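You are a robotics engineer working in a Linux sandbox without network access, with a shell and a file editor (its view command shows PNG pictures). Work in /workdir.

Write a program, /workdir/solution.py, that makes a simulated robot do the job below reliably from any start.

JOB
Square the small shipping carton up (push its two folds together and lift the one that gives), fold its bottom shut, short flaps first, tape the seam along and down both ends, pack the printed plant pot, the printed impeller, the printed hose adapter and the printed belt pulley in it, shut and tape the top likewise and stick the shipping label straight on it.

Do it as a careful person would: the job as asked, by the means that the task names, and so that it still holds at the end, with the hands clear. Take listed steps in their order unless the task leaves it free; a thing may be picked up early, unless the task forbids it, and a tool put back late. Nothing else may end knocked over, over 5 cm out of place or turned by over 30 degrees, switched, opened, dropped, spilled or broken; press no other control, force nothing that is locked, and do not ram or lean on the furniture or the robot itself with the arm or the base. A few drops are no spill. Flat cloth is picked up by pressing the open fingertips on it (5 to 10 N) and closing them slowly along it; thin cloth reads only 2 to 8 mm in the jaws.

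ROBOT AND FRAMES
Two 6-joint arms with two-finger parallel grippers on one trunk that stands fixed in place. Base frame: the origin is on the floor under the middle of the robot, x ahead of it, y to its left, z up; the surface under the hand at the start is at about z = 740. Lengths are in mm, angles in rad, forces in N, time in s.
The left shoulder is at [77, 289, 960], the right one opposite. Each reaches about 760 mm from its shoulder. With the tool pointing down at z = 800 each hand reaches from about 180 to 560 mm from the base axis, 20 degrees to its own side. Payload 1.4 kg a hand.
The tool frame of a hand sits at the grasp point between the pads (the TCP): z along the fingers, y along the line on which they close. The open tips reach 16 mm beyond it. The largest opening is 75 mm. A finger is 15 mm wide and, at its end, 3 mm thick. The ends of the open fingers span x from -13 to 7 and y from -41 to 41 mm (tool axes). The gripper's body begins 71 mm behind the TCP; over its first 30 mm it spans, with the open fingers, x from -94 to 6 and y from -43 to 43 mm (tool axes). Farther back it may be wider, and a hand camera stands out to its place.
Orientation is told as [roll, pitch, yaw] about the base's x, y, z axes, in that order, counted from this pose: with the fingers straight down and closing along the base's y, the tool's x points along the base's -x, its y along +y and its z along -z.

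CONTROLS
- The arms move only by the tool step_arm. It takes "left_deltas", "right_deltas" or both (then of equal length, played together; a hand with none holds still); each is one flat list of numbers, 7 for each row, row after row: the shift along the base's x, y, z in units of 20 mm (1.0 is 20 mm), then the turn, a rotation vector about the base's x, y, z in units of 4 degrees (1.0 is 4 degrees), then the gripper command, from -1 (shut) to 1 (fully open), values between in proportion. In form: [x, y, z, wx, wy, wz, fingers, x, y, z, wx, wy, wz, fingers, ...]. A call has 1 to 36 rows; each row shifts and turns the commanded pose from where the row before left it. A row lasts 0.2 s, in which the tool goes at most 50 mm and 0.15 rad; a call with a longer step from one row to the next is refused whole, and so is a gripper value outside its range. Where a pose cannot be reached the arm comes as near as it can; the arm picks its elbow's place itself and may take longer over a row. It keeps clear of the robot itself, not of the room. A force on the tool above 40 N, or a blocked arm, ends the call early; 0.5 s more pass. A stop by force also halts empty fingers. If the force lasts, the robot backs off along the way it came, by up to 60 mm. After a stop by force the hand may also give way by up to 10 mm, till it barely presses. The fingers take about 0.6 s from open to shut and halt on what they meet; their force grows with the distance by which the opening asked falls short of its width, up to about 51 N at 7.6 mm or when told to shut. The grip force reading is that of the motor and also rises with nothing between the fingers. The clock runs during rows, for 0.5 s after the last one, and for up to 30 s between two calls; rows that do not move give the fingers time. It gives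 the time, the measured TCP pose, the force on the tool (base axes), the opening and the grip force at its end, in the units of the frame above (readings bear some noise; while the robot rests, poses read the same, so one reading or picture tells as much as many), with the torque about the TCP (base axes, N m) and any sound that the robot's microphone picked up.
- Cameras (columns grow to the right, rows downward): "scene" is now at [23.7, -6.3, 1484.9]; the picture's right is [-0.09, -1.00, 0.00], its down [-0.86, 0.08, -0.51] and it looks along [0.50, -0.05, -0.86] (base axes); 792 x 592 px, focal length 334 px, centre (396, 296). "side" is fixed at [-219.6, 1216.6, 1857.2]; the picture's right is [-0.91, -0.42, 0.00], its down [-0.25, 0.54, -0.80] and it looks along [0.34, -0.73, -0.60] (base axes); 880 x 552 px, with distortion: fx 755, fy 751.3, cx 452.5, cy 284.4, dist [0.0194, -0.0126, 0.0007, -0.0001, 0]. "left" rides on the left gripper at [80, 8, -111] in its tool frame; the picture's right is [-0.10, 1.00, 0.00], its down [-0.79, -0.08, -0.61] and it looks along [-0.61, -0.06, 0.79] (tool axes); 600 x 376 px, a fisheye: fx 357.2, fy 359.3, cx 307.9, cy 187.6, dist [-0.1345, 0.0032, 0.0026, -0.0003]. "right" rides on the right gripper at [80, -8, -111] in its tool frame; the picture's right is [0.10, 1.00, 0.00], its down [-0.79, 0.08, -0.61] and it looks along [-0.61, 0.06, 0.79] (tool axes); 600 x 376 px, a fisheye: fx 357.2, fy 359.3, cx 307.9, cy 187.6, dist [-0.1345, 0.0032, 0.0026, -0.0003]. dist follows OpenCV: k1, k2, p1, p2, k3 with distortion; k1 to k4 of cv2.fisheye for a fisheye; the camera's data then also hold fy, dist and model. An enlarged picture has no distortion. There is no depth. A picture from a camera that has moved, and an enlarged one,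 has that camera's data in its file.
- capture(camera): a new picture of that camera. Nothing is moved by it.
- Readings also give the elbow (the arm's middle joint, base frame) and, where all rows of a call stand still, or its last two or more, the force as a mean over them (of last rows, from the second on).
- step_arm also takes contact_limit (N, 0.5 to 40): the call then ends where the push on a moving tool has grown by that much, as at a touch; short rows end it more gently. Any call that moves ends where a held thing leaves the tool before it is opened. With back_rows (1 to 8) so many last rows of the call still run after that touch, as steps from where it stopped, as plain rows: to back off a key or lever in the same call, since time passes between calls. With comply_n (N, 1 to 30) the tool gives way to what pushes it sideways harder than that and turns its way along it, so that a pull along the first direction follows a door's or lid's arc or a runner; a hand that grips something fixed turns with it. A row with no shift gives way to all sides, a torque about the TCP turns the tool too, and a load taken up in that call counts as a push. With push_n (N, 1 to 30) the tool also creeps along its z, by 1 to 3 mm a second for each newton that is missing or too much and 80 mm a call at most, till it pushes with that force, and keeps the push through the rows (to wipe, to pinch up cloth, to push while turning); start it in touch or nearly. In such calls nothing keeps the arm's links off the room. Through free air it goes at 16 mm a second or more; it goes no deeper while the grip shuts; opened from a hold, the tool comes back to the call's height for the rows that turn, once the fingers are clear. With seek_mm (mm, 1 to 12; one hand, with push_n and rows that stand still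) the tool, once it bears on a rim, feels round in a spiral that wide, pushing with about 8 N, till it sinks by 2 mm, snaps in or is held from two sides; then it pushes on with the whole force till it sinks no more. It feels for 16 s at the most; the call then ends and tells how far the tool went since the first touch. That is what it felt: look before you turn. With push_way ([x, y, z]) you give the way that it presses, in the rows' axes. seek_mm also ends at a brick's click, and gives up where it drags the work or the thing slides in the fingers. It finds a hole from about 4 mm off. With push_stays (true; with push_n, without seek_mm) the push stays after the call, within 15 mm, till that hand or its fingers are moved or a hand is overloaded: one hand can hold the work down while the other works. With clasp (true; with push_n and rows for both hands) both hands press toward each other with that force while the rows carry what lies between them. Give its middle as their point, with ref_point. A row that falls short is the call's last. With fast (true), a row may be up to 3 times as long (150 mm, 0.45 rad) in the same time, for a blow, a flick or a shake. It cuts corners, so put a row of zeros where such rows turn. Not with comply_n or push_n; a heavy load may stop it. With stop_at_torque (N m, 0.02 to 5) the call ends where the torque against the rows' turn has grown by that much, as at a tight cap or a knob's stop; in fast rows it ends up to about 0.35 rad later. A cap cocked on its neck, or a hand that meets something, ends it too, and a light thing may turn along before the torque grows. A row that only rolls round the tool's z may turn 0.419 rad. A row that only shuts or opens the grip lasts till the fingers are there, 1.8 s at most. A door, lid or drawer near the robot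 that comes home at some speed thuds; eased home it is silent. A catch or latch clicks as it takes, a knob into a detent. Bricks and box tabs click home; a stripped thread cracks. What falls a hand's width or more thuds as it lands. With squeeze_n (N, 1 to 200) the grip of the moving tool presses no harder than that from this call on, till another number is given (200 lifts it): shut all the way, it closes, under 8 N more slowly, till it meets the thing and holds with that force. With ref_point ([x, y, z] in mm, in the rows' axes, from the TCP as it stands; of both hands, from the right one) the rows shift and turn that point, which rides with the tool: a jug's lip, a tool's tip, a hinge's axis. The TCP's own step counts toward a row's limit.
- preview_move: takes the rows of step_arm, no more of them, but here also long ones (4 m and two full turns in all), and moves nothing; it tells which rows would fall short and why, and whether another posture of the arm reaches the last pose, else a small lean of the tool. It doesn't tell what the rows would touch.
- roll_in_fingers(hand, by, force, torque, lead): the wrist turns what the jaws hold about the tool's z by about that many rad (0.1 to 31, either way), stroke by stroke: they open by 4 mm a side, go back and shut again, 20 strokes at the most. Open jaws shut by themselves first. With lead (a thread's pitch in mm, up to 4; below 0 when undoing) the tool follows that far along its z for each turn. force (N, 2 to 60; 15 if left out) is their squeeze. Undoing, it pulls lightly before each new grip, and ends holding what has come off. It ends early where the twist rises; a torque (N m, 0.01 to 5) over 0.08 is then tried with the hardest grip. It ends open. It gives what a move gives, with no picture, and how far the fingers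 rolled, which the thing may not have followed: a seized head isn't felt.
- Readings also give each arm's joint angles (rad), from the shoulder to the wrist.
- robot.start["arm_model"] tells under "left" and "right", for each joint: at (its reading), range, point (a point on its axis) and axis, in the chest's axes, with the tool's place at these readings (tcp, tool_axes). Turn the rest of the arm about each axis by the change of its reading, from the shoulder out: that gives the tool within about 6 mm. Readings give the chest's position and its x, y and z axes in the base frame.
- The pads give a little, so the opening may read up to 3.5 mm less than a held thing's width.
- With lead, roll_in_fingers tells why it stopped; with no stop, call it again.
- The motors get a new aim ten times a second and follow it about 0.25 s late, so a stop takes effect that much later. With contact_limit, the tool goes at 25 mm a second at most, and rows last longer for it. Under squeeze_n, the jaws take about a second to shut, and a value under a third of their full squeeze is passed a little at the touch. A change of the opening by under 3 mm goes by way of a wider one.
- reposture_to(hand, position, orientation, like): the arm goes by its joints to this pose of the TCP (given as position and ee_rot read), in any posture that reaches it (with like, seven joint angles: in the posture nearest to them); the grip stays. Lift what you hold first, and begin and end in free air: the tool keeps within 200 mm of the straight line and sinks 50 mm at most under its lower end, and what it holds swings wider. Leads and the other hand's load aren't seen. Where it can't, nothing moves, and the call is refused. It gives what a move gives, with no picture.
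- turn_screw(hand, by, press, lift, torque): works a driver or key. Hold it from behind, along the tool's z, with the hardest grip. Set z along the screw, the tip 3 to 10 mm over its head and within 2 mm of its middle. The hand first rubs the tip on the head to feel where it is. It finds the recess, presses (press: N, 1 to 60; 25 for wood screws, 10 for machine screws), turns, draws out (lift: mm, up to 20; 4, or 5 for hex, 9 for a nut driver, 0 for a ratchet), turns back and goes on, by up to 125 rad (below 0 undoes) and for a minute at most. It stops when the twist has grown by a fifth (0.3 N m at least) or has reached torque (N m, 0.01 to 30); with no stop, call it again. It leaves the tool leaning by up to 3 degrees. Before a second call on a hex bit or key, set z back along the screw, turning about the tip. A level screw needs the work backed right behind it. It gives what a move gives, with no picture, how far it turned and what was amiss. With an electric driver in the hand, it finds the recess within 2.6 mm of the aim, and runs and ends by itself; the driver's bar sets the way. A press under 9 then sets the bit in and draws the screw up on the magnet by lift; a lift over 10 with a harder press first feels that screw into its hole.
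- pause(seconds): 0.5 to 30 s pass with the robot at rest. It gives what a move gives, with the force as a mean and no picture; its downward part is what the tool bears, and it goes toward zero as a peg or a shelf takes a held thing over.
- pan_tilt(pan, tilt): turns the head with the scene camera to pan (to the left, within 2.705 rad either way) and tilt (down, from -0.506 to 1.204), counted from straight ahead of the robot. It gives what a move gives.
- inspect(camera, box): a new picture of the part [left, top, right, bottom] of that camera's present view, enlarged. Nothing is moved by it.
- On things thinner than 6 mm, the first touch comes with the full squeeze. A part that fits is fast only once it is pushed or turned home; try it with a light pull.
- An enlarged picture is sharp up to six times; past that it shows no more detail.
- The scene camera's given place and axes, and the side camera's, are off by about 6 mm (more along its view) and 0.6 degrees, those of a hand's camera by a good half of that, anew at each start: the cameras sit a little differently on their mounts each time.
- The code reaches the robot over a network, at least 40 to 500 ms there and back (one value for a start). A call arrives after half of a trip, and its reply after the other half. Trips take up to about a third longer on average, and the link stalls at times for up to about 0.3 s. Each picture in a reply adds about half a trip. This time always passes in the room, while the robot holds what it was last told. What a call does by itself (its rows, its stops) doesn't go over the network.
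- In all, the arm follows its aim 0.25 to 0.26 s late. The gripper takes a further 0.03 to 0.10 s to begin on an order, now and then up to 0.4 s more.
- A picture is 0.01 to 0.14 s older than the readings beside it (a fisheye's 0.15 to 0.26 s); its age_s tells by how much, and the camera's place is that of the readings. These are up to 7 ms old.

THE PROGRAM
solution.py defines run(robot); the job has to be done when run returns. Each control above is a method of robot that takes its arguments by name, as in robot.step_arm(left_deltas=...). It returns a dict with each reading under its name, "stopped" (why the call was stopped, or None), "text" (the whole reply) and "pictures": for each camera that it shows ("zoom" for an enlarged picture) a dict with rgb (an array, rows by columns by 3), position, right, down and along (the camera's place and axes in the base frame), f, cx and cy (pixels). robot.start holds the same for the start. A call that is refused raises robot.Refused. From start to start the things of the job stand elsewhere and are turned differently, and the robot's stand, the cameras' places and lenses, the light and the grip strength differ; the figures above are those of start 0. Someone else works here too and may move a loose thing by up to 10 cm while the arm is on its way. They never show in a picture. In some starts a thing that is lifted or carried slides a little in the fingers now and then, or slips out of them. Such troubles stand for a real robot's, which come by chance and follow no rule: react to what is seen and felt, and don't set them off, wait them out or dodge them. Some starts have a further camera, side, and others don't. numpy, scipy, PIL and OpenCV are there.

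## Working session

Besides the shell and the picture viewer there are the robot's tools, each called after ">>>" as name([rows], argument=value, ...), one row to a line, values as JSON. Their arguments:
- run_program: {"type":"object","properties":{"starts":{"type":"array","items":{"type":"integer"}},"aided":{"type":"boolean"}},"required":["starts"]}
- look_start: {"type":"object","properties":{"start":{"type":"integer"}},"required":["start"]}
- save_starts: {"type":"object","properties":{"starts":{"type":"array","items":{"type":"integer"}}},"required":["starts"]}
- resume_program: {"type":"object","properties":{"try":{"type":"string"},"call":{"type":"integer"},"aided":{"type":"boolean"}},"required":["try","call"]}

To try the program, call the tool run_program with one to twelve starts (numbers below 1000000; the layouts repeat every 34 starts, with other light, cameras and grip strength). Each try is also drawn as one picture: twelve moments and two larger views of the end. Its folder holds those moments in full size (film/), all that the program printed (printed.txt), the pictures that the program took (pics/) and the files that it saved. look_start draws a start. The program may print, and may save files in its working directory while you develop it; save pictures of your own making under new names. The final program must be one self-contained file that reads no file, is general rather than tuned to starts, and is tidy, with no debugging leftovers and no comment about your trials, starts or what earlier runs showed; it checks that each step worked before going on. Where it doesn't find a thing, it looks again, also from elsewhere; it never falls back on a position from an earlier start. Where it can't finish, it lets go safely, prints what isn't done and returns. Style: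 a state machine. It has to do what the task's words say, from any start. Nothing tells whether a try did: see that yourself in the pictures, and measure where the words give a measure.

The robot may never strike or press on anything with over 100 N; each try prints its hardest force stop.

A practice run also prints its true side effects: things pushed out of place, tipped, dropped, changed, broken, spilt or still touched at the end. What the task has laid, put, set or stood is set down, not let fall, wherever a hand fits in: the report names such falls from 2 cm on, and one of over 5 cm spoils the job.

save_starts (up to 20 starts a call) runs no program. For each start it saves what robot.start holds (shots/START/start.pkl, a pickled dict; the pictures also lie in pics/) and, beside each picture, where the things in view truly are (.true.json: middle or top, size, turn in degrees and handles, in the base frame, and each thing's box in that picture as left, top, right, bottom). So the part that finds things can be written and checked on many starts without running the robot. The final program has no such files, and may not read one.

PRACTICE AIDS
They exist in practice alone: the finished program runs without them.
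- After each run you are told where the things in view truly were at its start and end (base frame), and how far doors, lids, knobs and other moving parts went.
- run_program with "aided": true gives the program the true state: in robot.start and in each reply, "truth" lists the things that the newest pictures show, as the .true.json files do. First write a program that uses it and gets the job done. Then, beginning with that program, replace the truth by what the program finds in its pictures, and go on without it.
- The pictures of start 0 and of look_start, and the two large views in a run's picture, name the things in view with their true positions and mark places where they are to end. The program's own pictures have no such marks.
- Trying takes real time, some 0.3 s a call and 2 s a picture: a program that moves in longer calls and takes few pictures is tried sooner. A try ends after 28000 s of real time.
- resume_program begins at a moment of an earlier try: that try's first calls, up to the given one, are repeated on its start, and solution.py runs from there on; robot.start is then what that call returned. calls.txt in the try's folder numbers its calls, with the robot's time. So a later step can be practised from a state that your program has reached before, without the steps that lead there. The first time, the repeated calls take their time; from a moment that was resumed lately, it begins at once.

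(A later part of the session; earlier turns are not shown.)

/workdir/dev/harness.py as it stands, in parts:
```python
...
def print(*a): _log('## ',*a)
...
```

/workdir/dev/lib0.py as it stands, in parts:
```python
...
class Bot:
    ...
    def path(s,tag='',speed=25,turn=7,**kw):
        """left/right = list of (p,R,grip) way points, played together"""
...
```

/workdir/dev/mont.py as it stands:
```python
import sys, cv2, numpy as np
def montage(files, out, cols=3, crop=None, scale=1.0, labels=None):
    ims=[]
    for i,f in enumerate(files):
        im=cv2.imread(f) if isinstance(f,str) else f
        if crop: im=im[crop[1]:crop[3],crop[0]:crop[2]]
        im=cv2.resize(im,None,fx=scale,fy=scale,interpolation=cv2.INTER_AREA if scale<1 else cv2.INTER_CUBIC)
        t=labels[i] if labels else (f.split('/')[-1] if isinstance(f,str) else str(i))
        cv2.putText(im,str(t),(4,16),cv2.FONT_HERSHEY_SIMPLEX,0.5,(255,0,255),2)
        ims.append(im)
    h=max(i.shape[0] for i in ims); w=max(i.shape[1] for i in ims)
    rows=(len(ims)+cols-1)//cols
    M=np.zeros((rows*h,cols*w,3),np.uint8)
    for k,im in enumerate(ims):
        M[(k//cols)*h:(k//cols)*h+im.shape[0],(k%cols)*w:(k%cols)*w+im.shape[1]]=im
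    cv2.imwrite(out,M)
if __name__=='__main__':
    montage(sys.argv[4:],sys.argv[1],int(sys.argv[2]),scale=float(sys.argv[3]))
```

```bash
cd /workdir && ./lg 087 start9 "== fold_short_flaps" | grep -v "resync" | head -92 | cut -c1-150 | grep -v "reach_rou\|lay_gun\|take_gun\|find_gun\|refine_gun"
```

```text
=== /workdir/runs/087_start9
== fold_short_flaps call 101
   > fit_carton #102 372,-62,87 [-2.  -0.9] q0.98 | C 296,-58,866 y-94.0 t90 in 372,-63,911 bb=0 bw=88 fb=0 lb=0 lw=91 rb=0 rt=0 rw=91
#103 192s fold_short:537 tra |l 381,87,964 e1,0,1 F1,0,1 w0.0 |r 362,-211,965 e-1,0,2 F1,2,2 w0.0
   > fit_carton #104 372,-62,87 [] q0.98 | C 296,-58,866 y-94.0 t90 in 372,-63,911 bb=0 bw=88 fb=0 lb=0 lt=0 lw=91 rb=0 rt=0 rw=91
#105 198s fold_short:539 fol |l 376,31,868 e-1,3,1 F-6,4,-1 w0.0 |r 363,-153,868 e-4,-1,2 F-4,0,1 w0.0
#107 209s fold_short:543 fol |l 376,5,942 e0,-1,-1 F5,-4,2 w0.0 |r 368,-131,943 e-1,0,0 F4,2,1 w0.0
#108 210s fold_short:544 fol |l 377,49,982 e-1,-1,-5 F-6,0,-4 w0.0 |r 363,-174,986 e-3,1,-2 F-1,1,-3 w0.0
#109 214s fold_short:545 tra |l 394,298,1218 e0,-2,-2 F1,-3,-4 w0.0 |r 392,-298,1218 e-2,2,-2 F-1,0,-5 w0.0
== fold_long_flaps call 109
   > fit_carton #110 372,-64,86 [ 2.  -1.9] q0.98 | C 297,-61,866 y-94.0 t90 in 374,-66,911 bb=0 bw=89 fb=0 lb=101 lw=90 rb=104 rt=0 rw=90
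#111 218s fold_long_:560 tra |l 453,60,992 e0,2,0 F-7,-1,-1 w49.8
   > fit_carton #112 372,-65,86 [] q0.98 | C 297,-61,866 y-94.0 t90 in 374,-66,911 bb=0 bt=1 bw=89 fb=0 lb=101 lt=0 lw=90 rb=104 rw=90
#113 220s fold_long_:562 fol |l 454,-4,962 e1,0,3 F6,0,2 w49.8
#114 221s fold_long_:563 fin |l 452,-4,961 e-1,0,1 F-1,1,0 w2.6
#115 225s draw_carto:550 dra |l 453,20,959 e0,0,0 F2,0,0 w2.6
   > fit_carton #116 437,-95,137 [ 11.5 -12.1] q0.98 | C 386,-144,876 y-44.0 t93 in 441,-87,915 bb=-2 bt=0 bw=90 fb=0 lb=101 lt=0 lw=89 rb=104 rw=89
#117 228s fold_long_:577 tra |r 383,-206,973 e0,0,4 F1,0,2 w0.0
#118 232s fold_near_:593 fol |l 458,27,957 e5,6,-3 F3,2,4 w2.6 |r 428,-153,948 e-11,-8,-8 F-6,-3,1 w0.0
#119 235s fold_near_:593 fol |l 462,33,954 e9,13,-5 F2,-1,6 w2.6 |r 439,-151,920 e-13,-21,-1 F-10,-5,8 w0.0
#120 237s fold_near_:596 fol |l 447,14,960 e8,9,1 F6,-1,4 w2.6 |r 428,-174,963 e-7,-2,-3 F1,0,1 w0.0
#121 240s fold_near_:597 tra |r 391,-299,1221 e-2,1,1 F1,1,-2 w0.0
#122 244s draw_carto:550 dra |l 439,12,961 e-1,0,2 F-3,1,0 w2.6
##  fold_long_flaps: the near flap did not go down
== recover call 122
#124 247s draw_back:113 dra |l 439,11,961 e0,-1,0 F4,-1,0 w2.6
#125 248s draw_back:114 fin |l 439,11,961 e-1,-1,0 F0,1,0 w21.8
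#126 249s draw_back:115 dra |l 433,73,989 e-1,0,-5 F-2,-2,-4 w21.8
#127 253s let_go:104 tra |l 394,298,1217 e0,-2,-3 F1,-3,-5 w21.8
#129 255s let_go:104 tra |r 392,-300,1220 e-2,0,0 F1,0,1 w0.0
== fold_short_flaps call 130
   > fit_carton #131 358,-62,96 [ 7.7 -2.6] q0.92 | C 283,-69,866 y-83.0 t90 in 360,-60,911 bb=-1 bw=92 fb=10 lb=101 lw=87 rb=103 rt=0 rw=87
#132 260s fold_short:537 tra |l 345,88,967 e2,1,4 F0,1,1 w0.0 |r 372,-211,963 e-1,0,0 F0,1,0 w0.0
   > fit_carton #133 358,-62,96 [] q0.92 | C 283,-69,866 y-83.0 t90 in 360,-60,911 bb=-1 bw=92 fb=10 lb=101 lt=0 lw=87 rb=103 rt=0 rw=87
#134 267s fold_short:539 fol |l 345,34,867 e-4,7,1 F-7,4,0 w0.0 |r 363,-151,870 e-5,0,4 F-2,3,3 w0.0
#136 278s fold_short:543 fol |l 353,4,942 e2,-1,-1 F6,-6,2 w0.0 |r 364,-130,940 e-2,0,-4 F-3,0,-3 w0.0
#137 279s fold_short:544 fol |l 347,50,984 e0,0,-4 F-7,1,-5 w0.0 |r 370,-174,985 e0,1,-3 F-9,2,-5 w0.0
#138 283s fold_short:545 tra |l 396,299,1218 e2,-1,-2 F1,-1,1 w0.0 |r 395,-298,1218 e1,2,-2 F0,1,-3 w0.0
== fold_long_flaps call 138
   > fit_carton #139 359,-63,96 [14.1 -2.5] q0.98 | C 283,-70,866 y-83.0 t90 in 360,-61,911 bb=-1 bw=92 fb=10 lb=103 lw=87 rb=105 rt=0 rw=87
#140 287s fold_long_:560 tra |l 423,74,994 e0,2,2 F2,1,0 w50.5
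   > fit_carton #141 359,-63,96 [] q0.98 | C 283,-70,866 y-83.0 t90 in 360,-61,911 bb=-1 bt=4 bw=92 fb=10 lb=103 lt=0 lw=87 rb=105 rw=87
#142 288s fold_long_:562 fol |l 429,11,963 e1,1,3 F0,0,2 w50.5
#143 290s fold_long_:563 fin |l 430,11,962 e3,1,2 F2,0,2 w2.6
#144 294s draw_carto:550 dra |l 454,19,961 e1,-1,1 F4,-1,2 w2.6
   > fit_carton #145 438,-93,137 [ 20.4 -11.6] q0.98 | C 385,-142,873 y-44.0 t93 in 440,-85,914 bb=-3 bt=4 bw=92 fb=10 lb=103 lt=0 lw=87 rb=105 rw=87
#146 297s fold_long_:577 tra |r 385,-205,971 e2,-1,2 F0,2,1 w0.0
#147 301s fold_near_:593 fol |l 457,25,957 e4,4,-2 F1,2,3 w2.6 |r 441,-150,961 e1,-7,6 F-6,-5,4 w0.0
#148 303s fold_near_:593 fol |l 459,27,957 e5,7,-2 F0,0,4 w2.6 |r 458,-130,922 e6,-1,1 F-6,-3,8 w0.0
#149 309s fold_long_:581 fol |l 414,-21,929 e2,3,1 F0,-1,10 w2.6
#151 316s fold_long_:584 fol |l 425,-9,951 e5,7,4 F0,-1,3 w2.6
#152 317s fold_long_:585 fin |l 423,-13,949 e3,4,2 F0,0,1 w21.8
#153 319s fold_long_:586 fol |l 357,10,972 e3,-1,0 F4,-6,-1 w21.8
#154 323s hold_long_:606 tra |l 403,-27,1008 e-1,0,2 F-5,6,-4 w59.7
#155 324s hold_long_:607 hol |l 406,-28,961 e2,-2,0 F8,-8,5 w59.7
#156 328s hold_long_:608 hol |l 392,-43,920 e7,5,-2 F7,-7,8 w60.1
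#157 331s hold_long_:610 hol |l 390,-40,917 e5,8,-5 F1,-1,18 w60.1 |r 452,-133,926 e-1,-4,1 F-1,0,0 w0.0
#158 332s hold_long_:613 hol |r 446,-157,980 e0,1,-5 F-7,0,-5 w0.0
#159 335s hold_long_:615 tra |r 394,-297,1221 e0,3,1 F0,0,2 w0.0
== tape call 159
   > fit_carton #160 447,-82,137 [] q0.96 | C 389,-141,866 y-42.0 t90 in 440,-83,911 bb=90 bt=7 bw=91 fb=90 ft=6 lb=103 lt=0 lw=88 rb=104
#179 360s tape:662 tra |r 639,-229,1038 e5,2,2 F4,0,-3 w21.8
   > refine_grip #181 [0.  1.6 0. ]
#182 363s tape:665 tap |r 620,-214,1039 e6,0,2 F8,0,-3 w21.8
#183 366s tape:666 pre |l 391,-41,917 e6,6,-5 F-2,4,19 w60.1 |r 611,-207,1042 e3,0,6 F9,-6,-4 w21.8
#184 368s tape:666 pre |l 391,-41,917 e6,6,-5 F-2,4,18 w60.1 |r 613,-208,1067 e1,2,-3 F5,-4,-7 w21.8
##  tape: no tape came off the roll
== recover call 184
#186 371s let_go:95 let |l 390,-39,917 e5,8,-5 F0,0,19 w60.1
   ! heard: rip
#187 374s draw_back:118 dra |r 611,-214,1112 e4,2,-2 F-4,0,-10 w21.8
   ! heard: snap
```

```bash
cd /workdir && ls runs/087_start13/film; python3 -c "
import cv2
im=cv2.imread('runs/087_start13/film.png'); print(im.shape); h=im.shape[0]; cv2.imwrite('view/a.png',im[int(h*.6):])"
```

```text
00_0s.png
01_44s.png
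02_100s.png
03_157s.png
04_242s.png
05_379s.png
06_587s.png
07_728s.png
08_829s.png
09_953s.png
10_1192s.png
11_1344s.png
(1000, 1280, 3)
```

View /workdir/view/a.png

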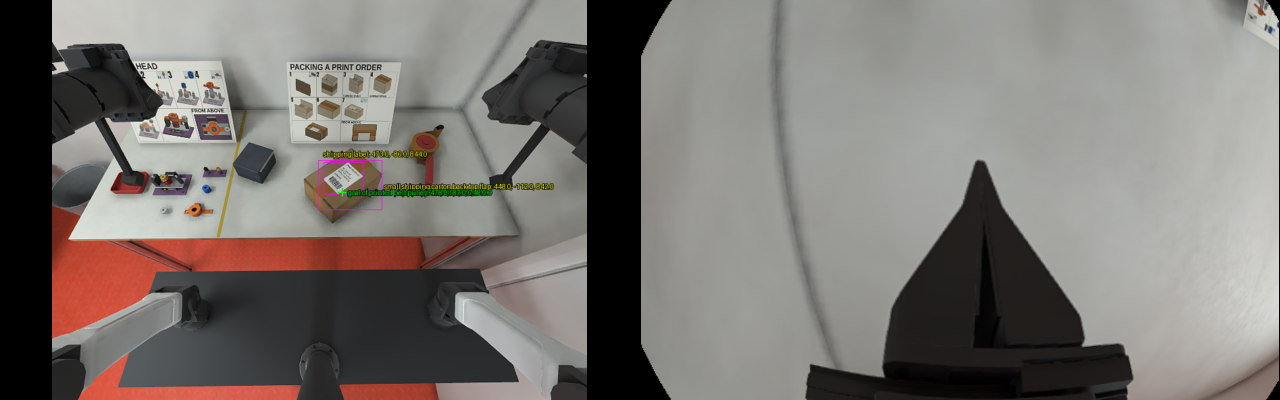

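```bash
cd /workdir && cat > dev/pic.py <<'E'
# pic.py run call -> name of the picture taken by that call (or the next one)
import sys,glob,os,re
def pic(run,call):
    d=glob.glob('/workdir/runs/%s*'%run)[0]; L=[l.split() for l in open(d+'/calls.txt')]
    looks=[int(l[0]) for l in L if l[-1] in('inspect','capture','pan_tilt')]
    P=sorted((f for f in glob.glob(d+'/pics/*.png') if not os.path.basename(f).startswith('000')),key=lambda f:int(os.path.basename(f).split('_')[0]))
    Z=[f for f in P if 'zoom' in f]; I=[int(l[0]) for l in L if l[-1]=='inspect']
    k=next(i for i,c in enumerate(I) if c>=call)
    return Z[k-len(I)] if len(Z)<len(I) else Z[k]
if __name__=='__main__':
    a=sys.argv[1:]; print(*[pic(r,int(c)) for r,c in zip(a[::2],a[1::2])])
E
grep -h "== check_tape\|== smooth" runs/087_start13/log.txt runs/087_start5/log.txt runs/087_start9/log.txt
```

```text
== check_tape call 254
== check_tape call 526
== smooth_label call 576
== check_tape call 310
== check_tape call 248
```

```bash
cd /workdir && python3 dev/mont.py view/a.png 3 0.65 $(python3 dev/pic.py 087_start13 254 087_start13 526 087_start13 590 087_start5 310 087_start9 248 087_start9 116)
```

```text
(no output)
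```

View /workdir/view/a.png

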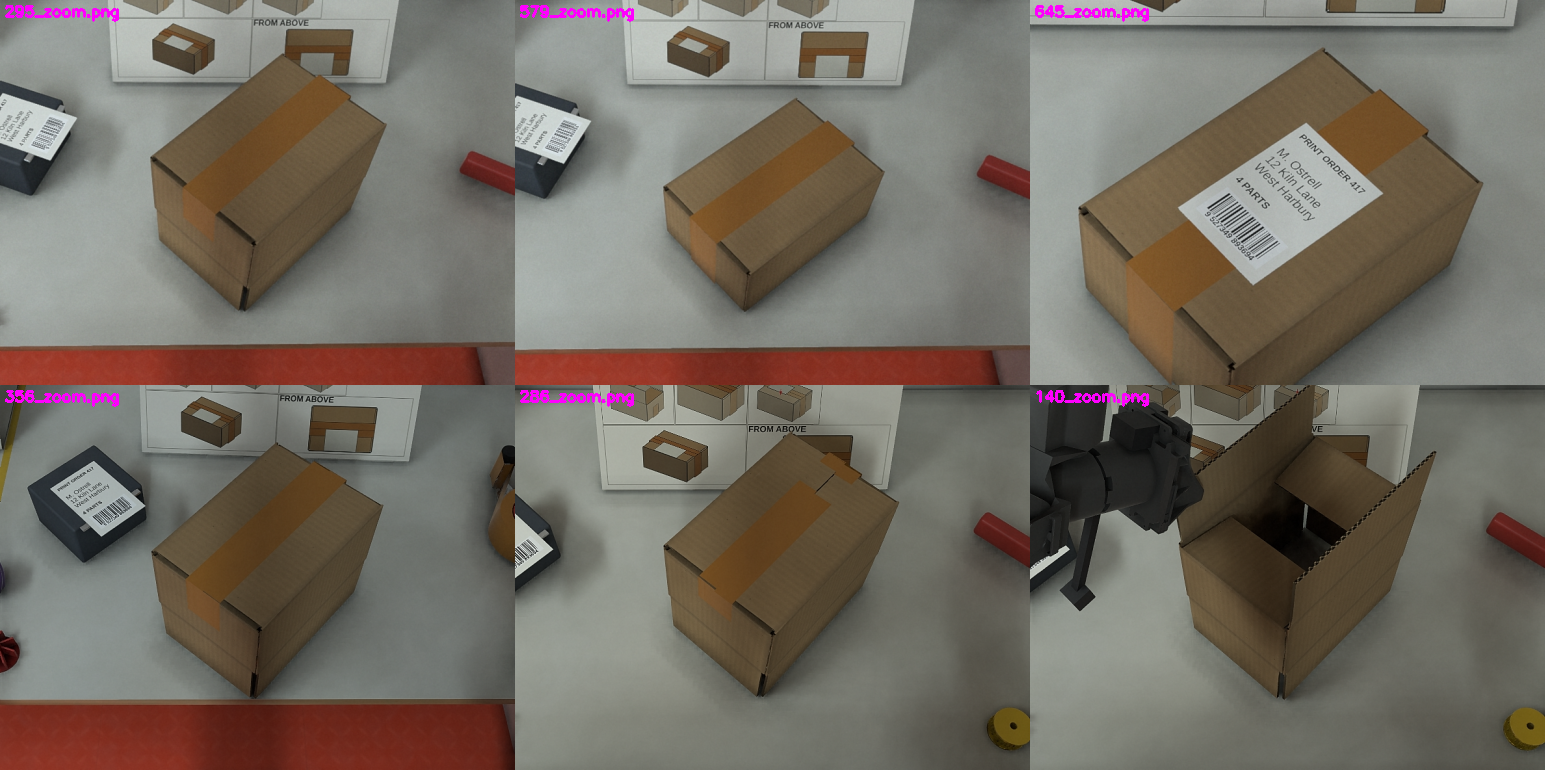

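```bash
cd /workdir && ./lg 087 start9 "== recover call 184" | grep -v "resync\|reach_rou\|lay_gun\|take_gun\|find_gun\|refine_gun" | sed 's/ [bflr][btw]=.*//' | head -40; ls view | head -30; python3 - <<'E'
import cv2,subprocess
f=subprocess.check_output('python3 dev/pic.py 087_start9 248',shell=True).decode().strip(); im=cv2.imread(f)
f2=subprocess.check_output('python3 dev/pic.py 087_start13 526',shell=True).decode().strip(); im2=cv2.imread(f2)
import numpy as np
cv2.imwrite('view/a.png',np.hstack([cv2.resize(im[20:200,330:620],None,fx=2.4,fy=2.4),cv2.resize(im2[0:180,200:600],None,fx=2.4,fy=2.4)]))
E
```

```text
=== /workdir/runs/087_start9
== recover call 184
#186 371s let_go:95 let |l 390,-39,917 e5,8,-5 F0,0,19 w60.1
   ! heard: rip
#187 374s draw_back:118 dra |r 611,-214,1112 e4,2,-2 F-4,0,-10 w21.8
   ! heard: snap
#194 390s let_go:104 tra |r 395,-301,1220 e1,-1,0 F1,-2,0 w55.8
== tape call 195
   > fit_carton #196 446,-82,137 [] q0.97 | C 389,-140,866 y-42.0 t90 in 441,-83,911
#214 416s tape:662 tra |r 637,-231,1036 e4,-1,0 F4,-1,-5 w21.8
   > refine_grip #216 [ 0.  -0.6  0. ]
#217 418s tape:665 tap |r 619,-215,1037 e5,-2,0 F4,-1,-3 w21.8
#218 421s tape:666 pre |l 391,-41,917 e6,6,-5 F-3,4,17 w60.1 |r 610,-209,1040 e3,-1,4 F9,-6,-4 w21.8
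   ! heard: rip
#219 423s tape:666 pre |l 391,-41,917 e6,6,-5 F-2,4,17 w60.1 |r 612,-209,1067 e0,0,-3 F1,-4,-7 w21.8
#220 426s tape:667 tap |l 390,-40,917 e5,8,-5 F1,0,18 w60.1 |r 618,-216,1075 e2,-1,4 F-3,1,-5 w21.8
#221 429s tape:668 tap |r 598,-197,1110 e5,-2,2 F5,-1,-1 w21.8
   ! heard: rip
#222 431s tape:669 pre |r 598,-196,1102 e6,-3,1 F1,0,4 w21.8
#223 434s tape:669 pre |r 557,-158,1107 e17,-8,2 F7,-2,5 w21.8
#224 438s tape:671 tap |l 357,-22,986 e1,-1,-4 F2,0,-4 w59.7
#225 442s tape:672 tra |l 394,298,1220 e0,-2,0 F1,-1,3 w59.7
   ! heard: snap, rip, rip, rip
#226 447s tape:673 pre |r 461,-67,1132 e14,-1,10 F1,-1,3 w21.8
#227 448s tape:673 pre |r 460,-68,1131 e7,-4,0 F-1,-1,1 w21.8
   ! heard: rip, rip
#228 453s tape:673 pre |r 371,14,1128 e3,-1,5 F1,0,4 w21.8
   ! heard: rip, rip
#229 457s tape:673 pre |r 299,77,1096 e-2,-5,-1 F1,-1,6 w21.8
#230 463s tape:675 tap |r 240,136,1034 e1,2,4 F0,-1,-2 w21.8
#231 466s tape:676 tra |l 442,-11,961 e1,2,5 F-10,5,-4 w0.0
#232 468s tape:677 tou |l 451,-31,920 e2,-1,6 F0,0,0 w0.0
#233 469s tape:677 tou |l 453,-32,920 e4,-2,10 F1,0,3 w0.0
#234 471s tape:679 tap |l 453,-32,919 e3,-1,-1 F3,-2,8 w0.0
#235 472s tape:680 tap |l 452,-29,916 e2,2,-4 F4,-3,14 w0.0 |r 243,132,1031 e-1,1,2 F0,3,-5 w21.8
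   ! heard: rip
#236 475s tape:681 pre |l 451,-29,916 e1,1,-5 F5,-4,14 w0.0 |r 249,122,1029 e-2,-8,3 F-7,6,-3 w21.8
   ! heard: rip
#237 477s tape:681 pre |l 451,-29,915 e1,2,-5 F4,-2,13 w0.0 |r 259,117,1008 e0,2,8 F-6,6,-4 w21.8
#238 479s tape:683 tap |l 451,-29,916 e2,1,-4 F3,-1,15 w0.0 |r 248,128,1011 e3,1,4 F0,-3,-5 w21.8
a.png
b.png
```

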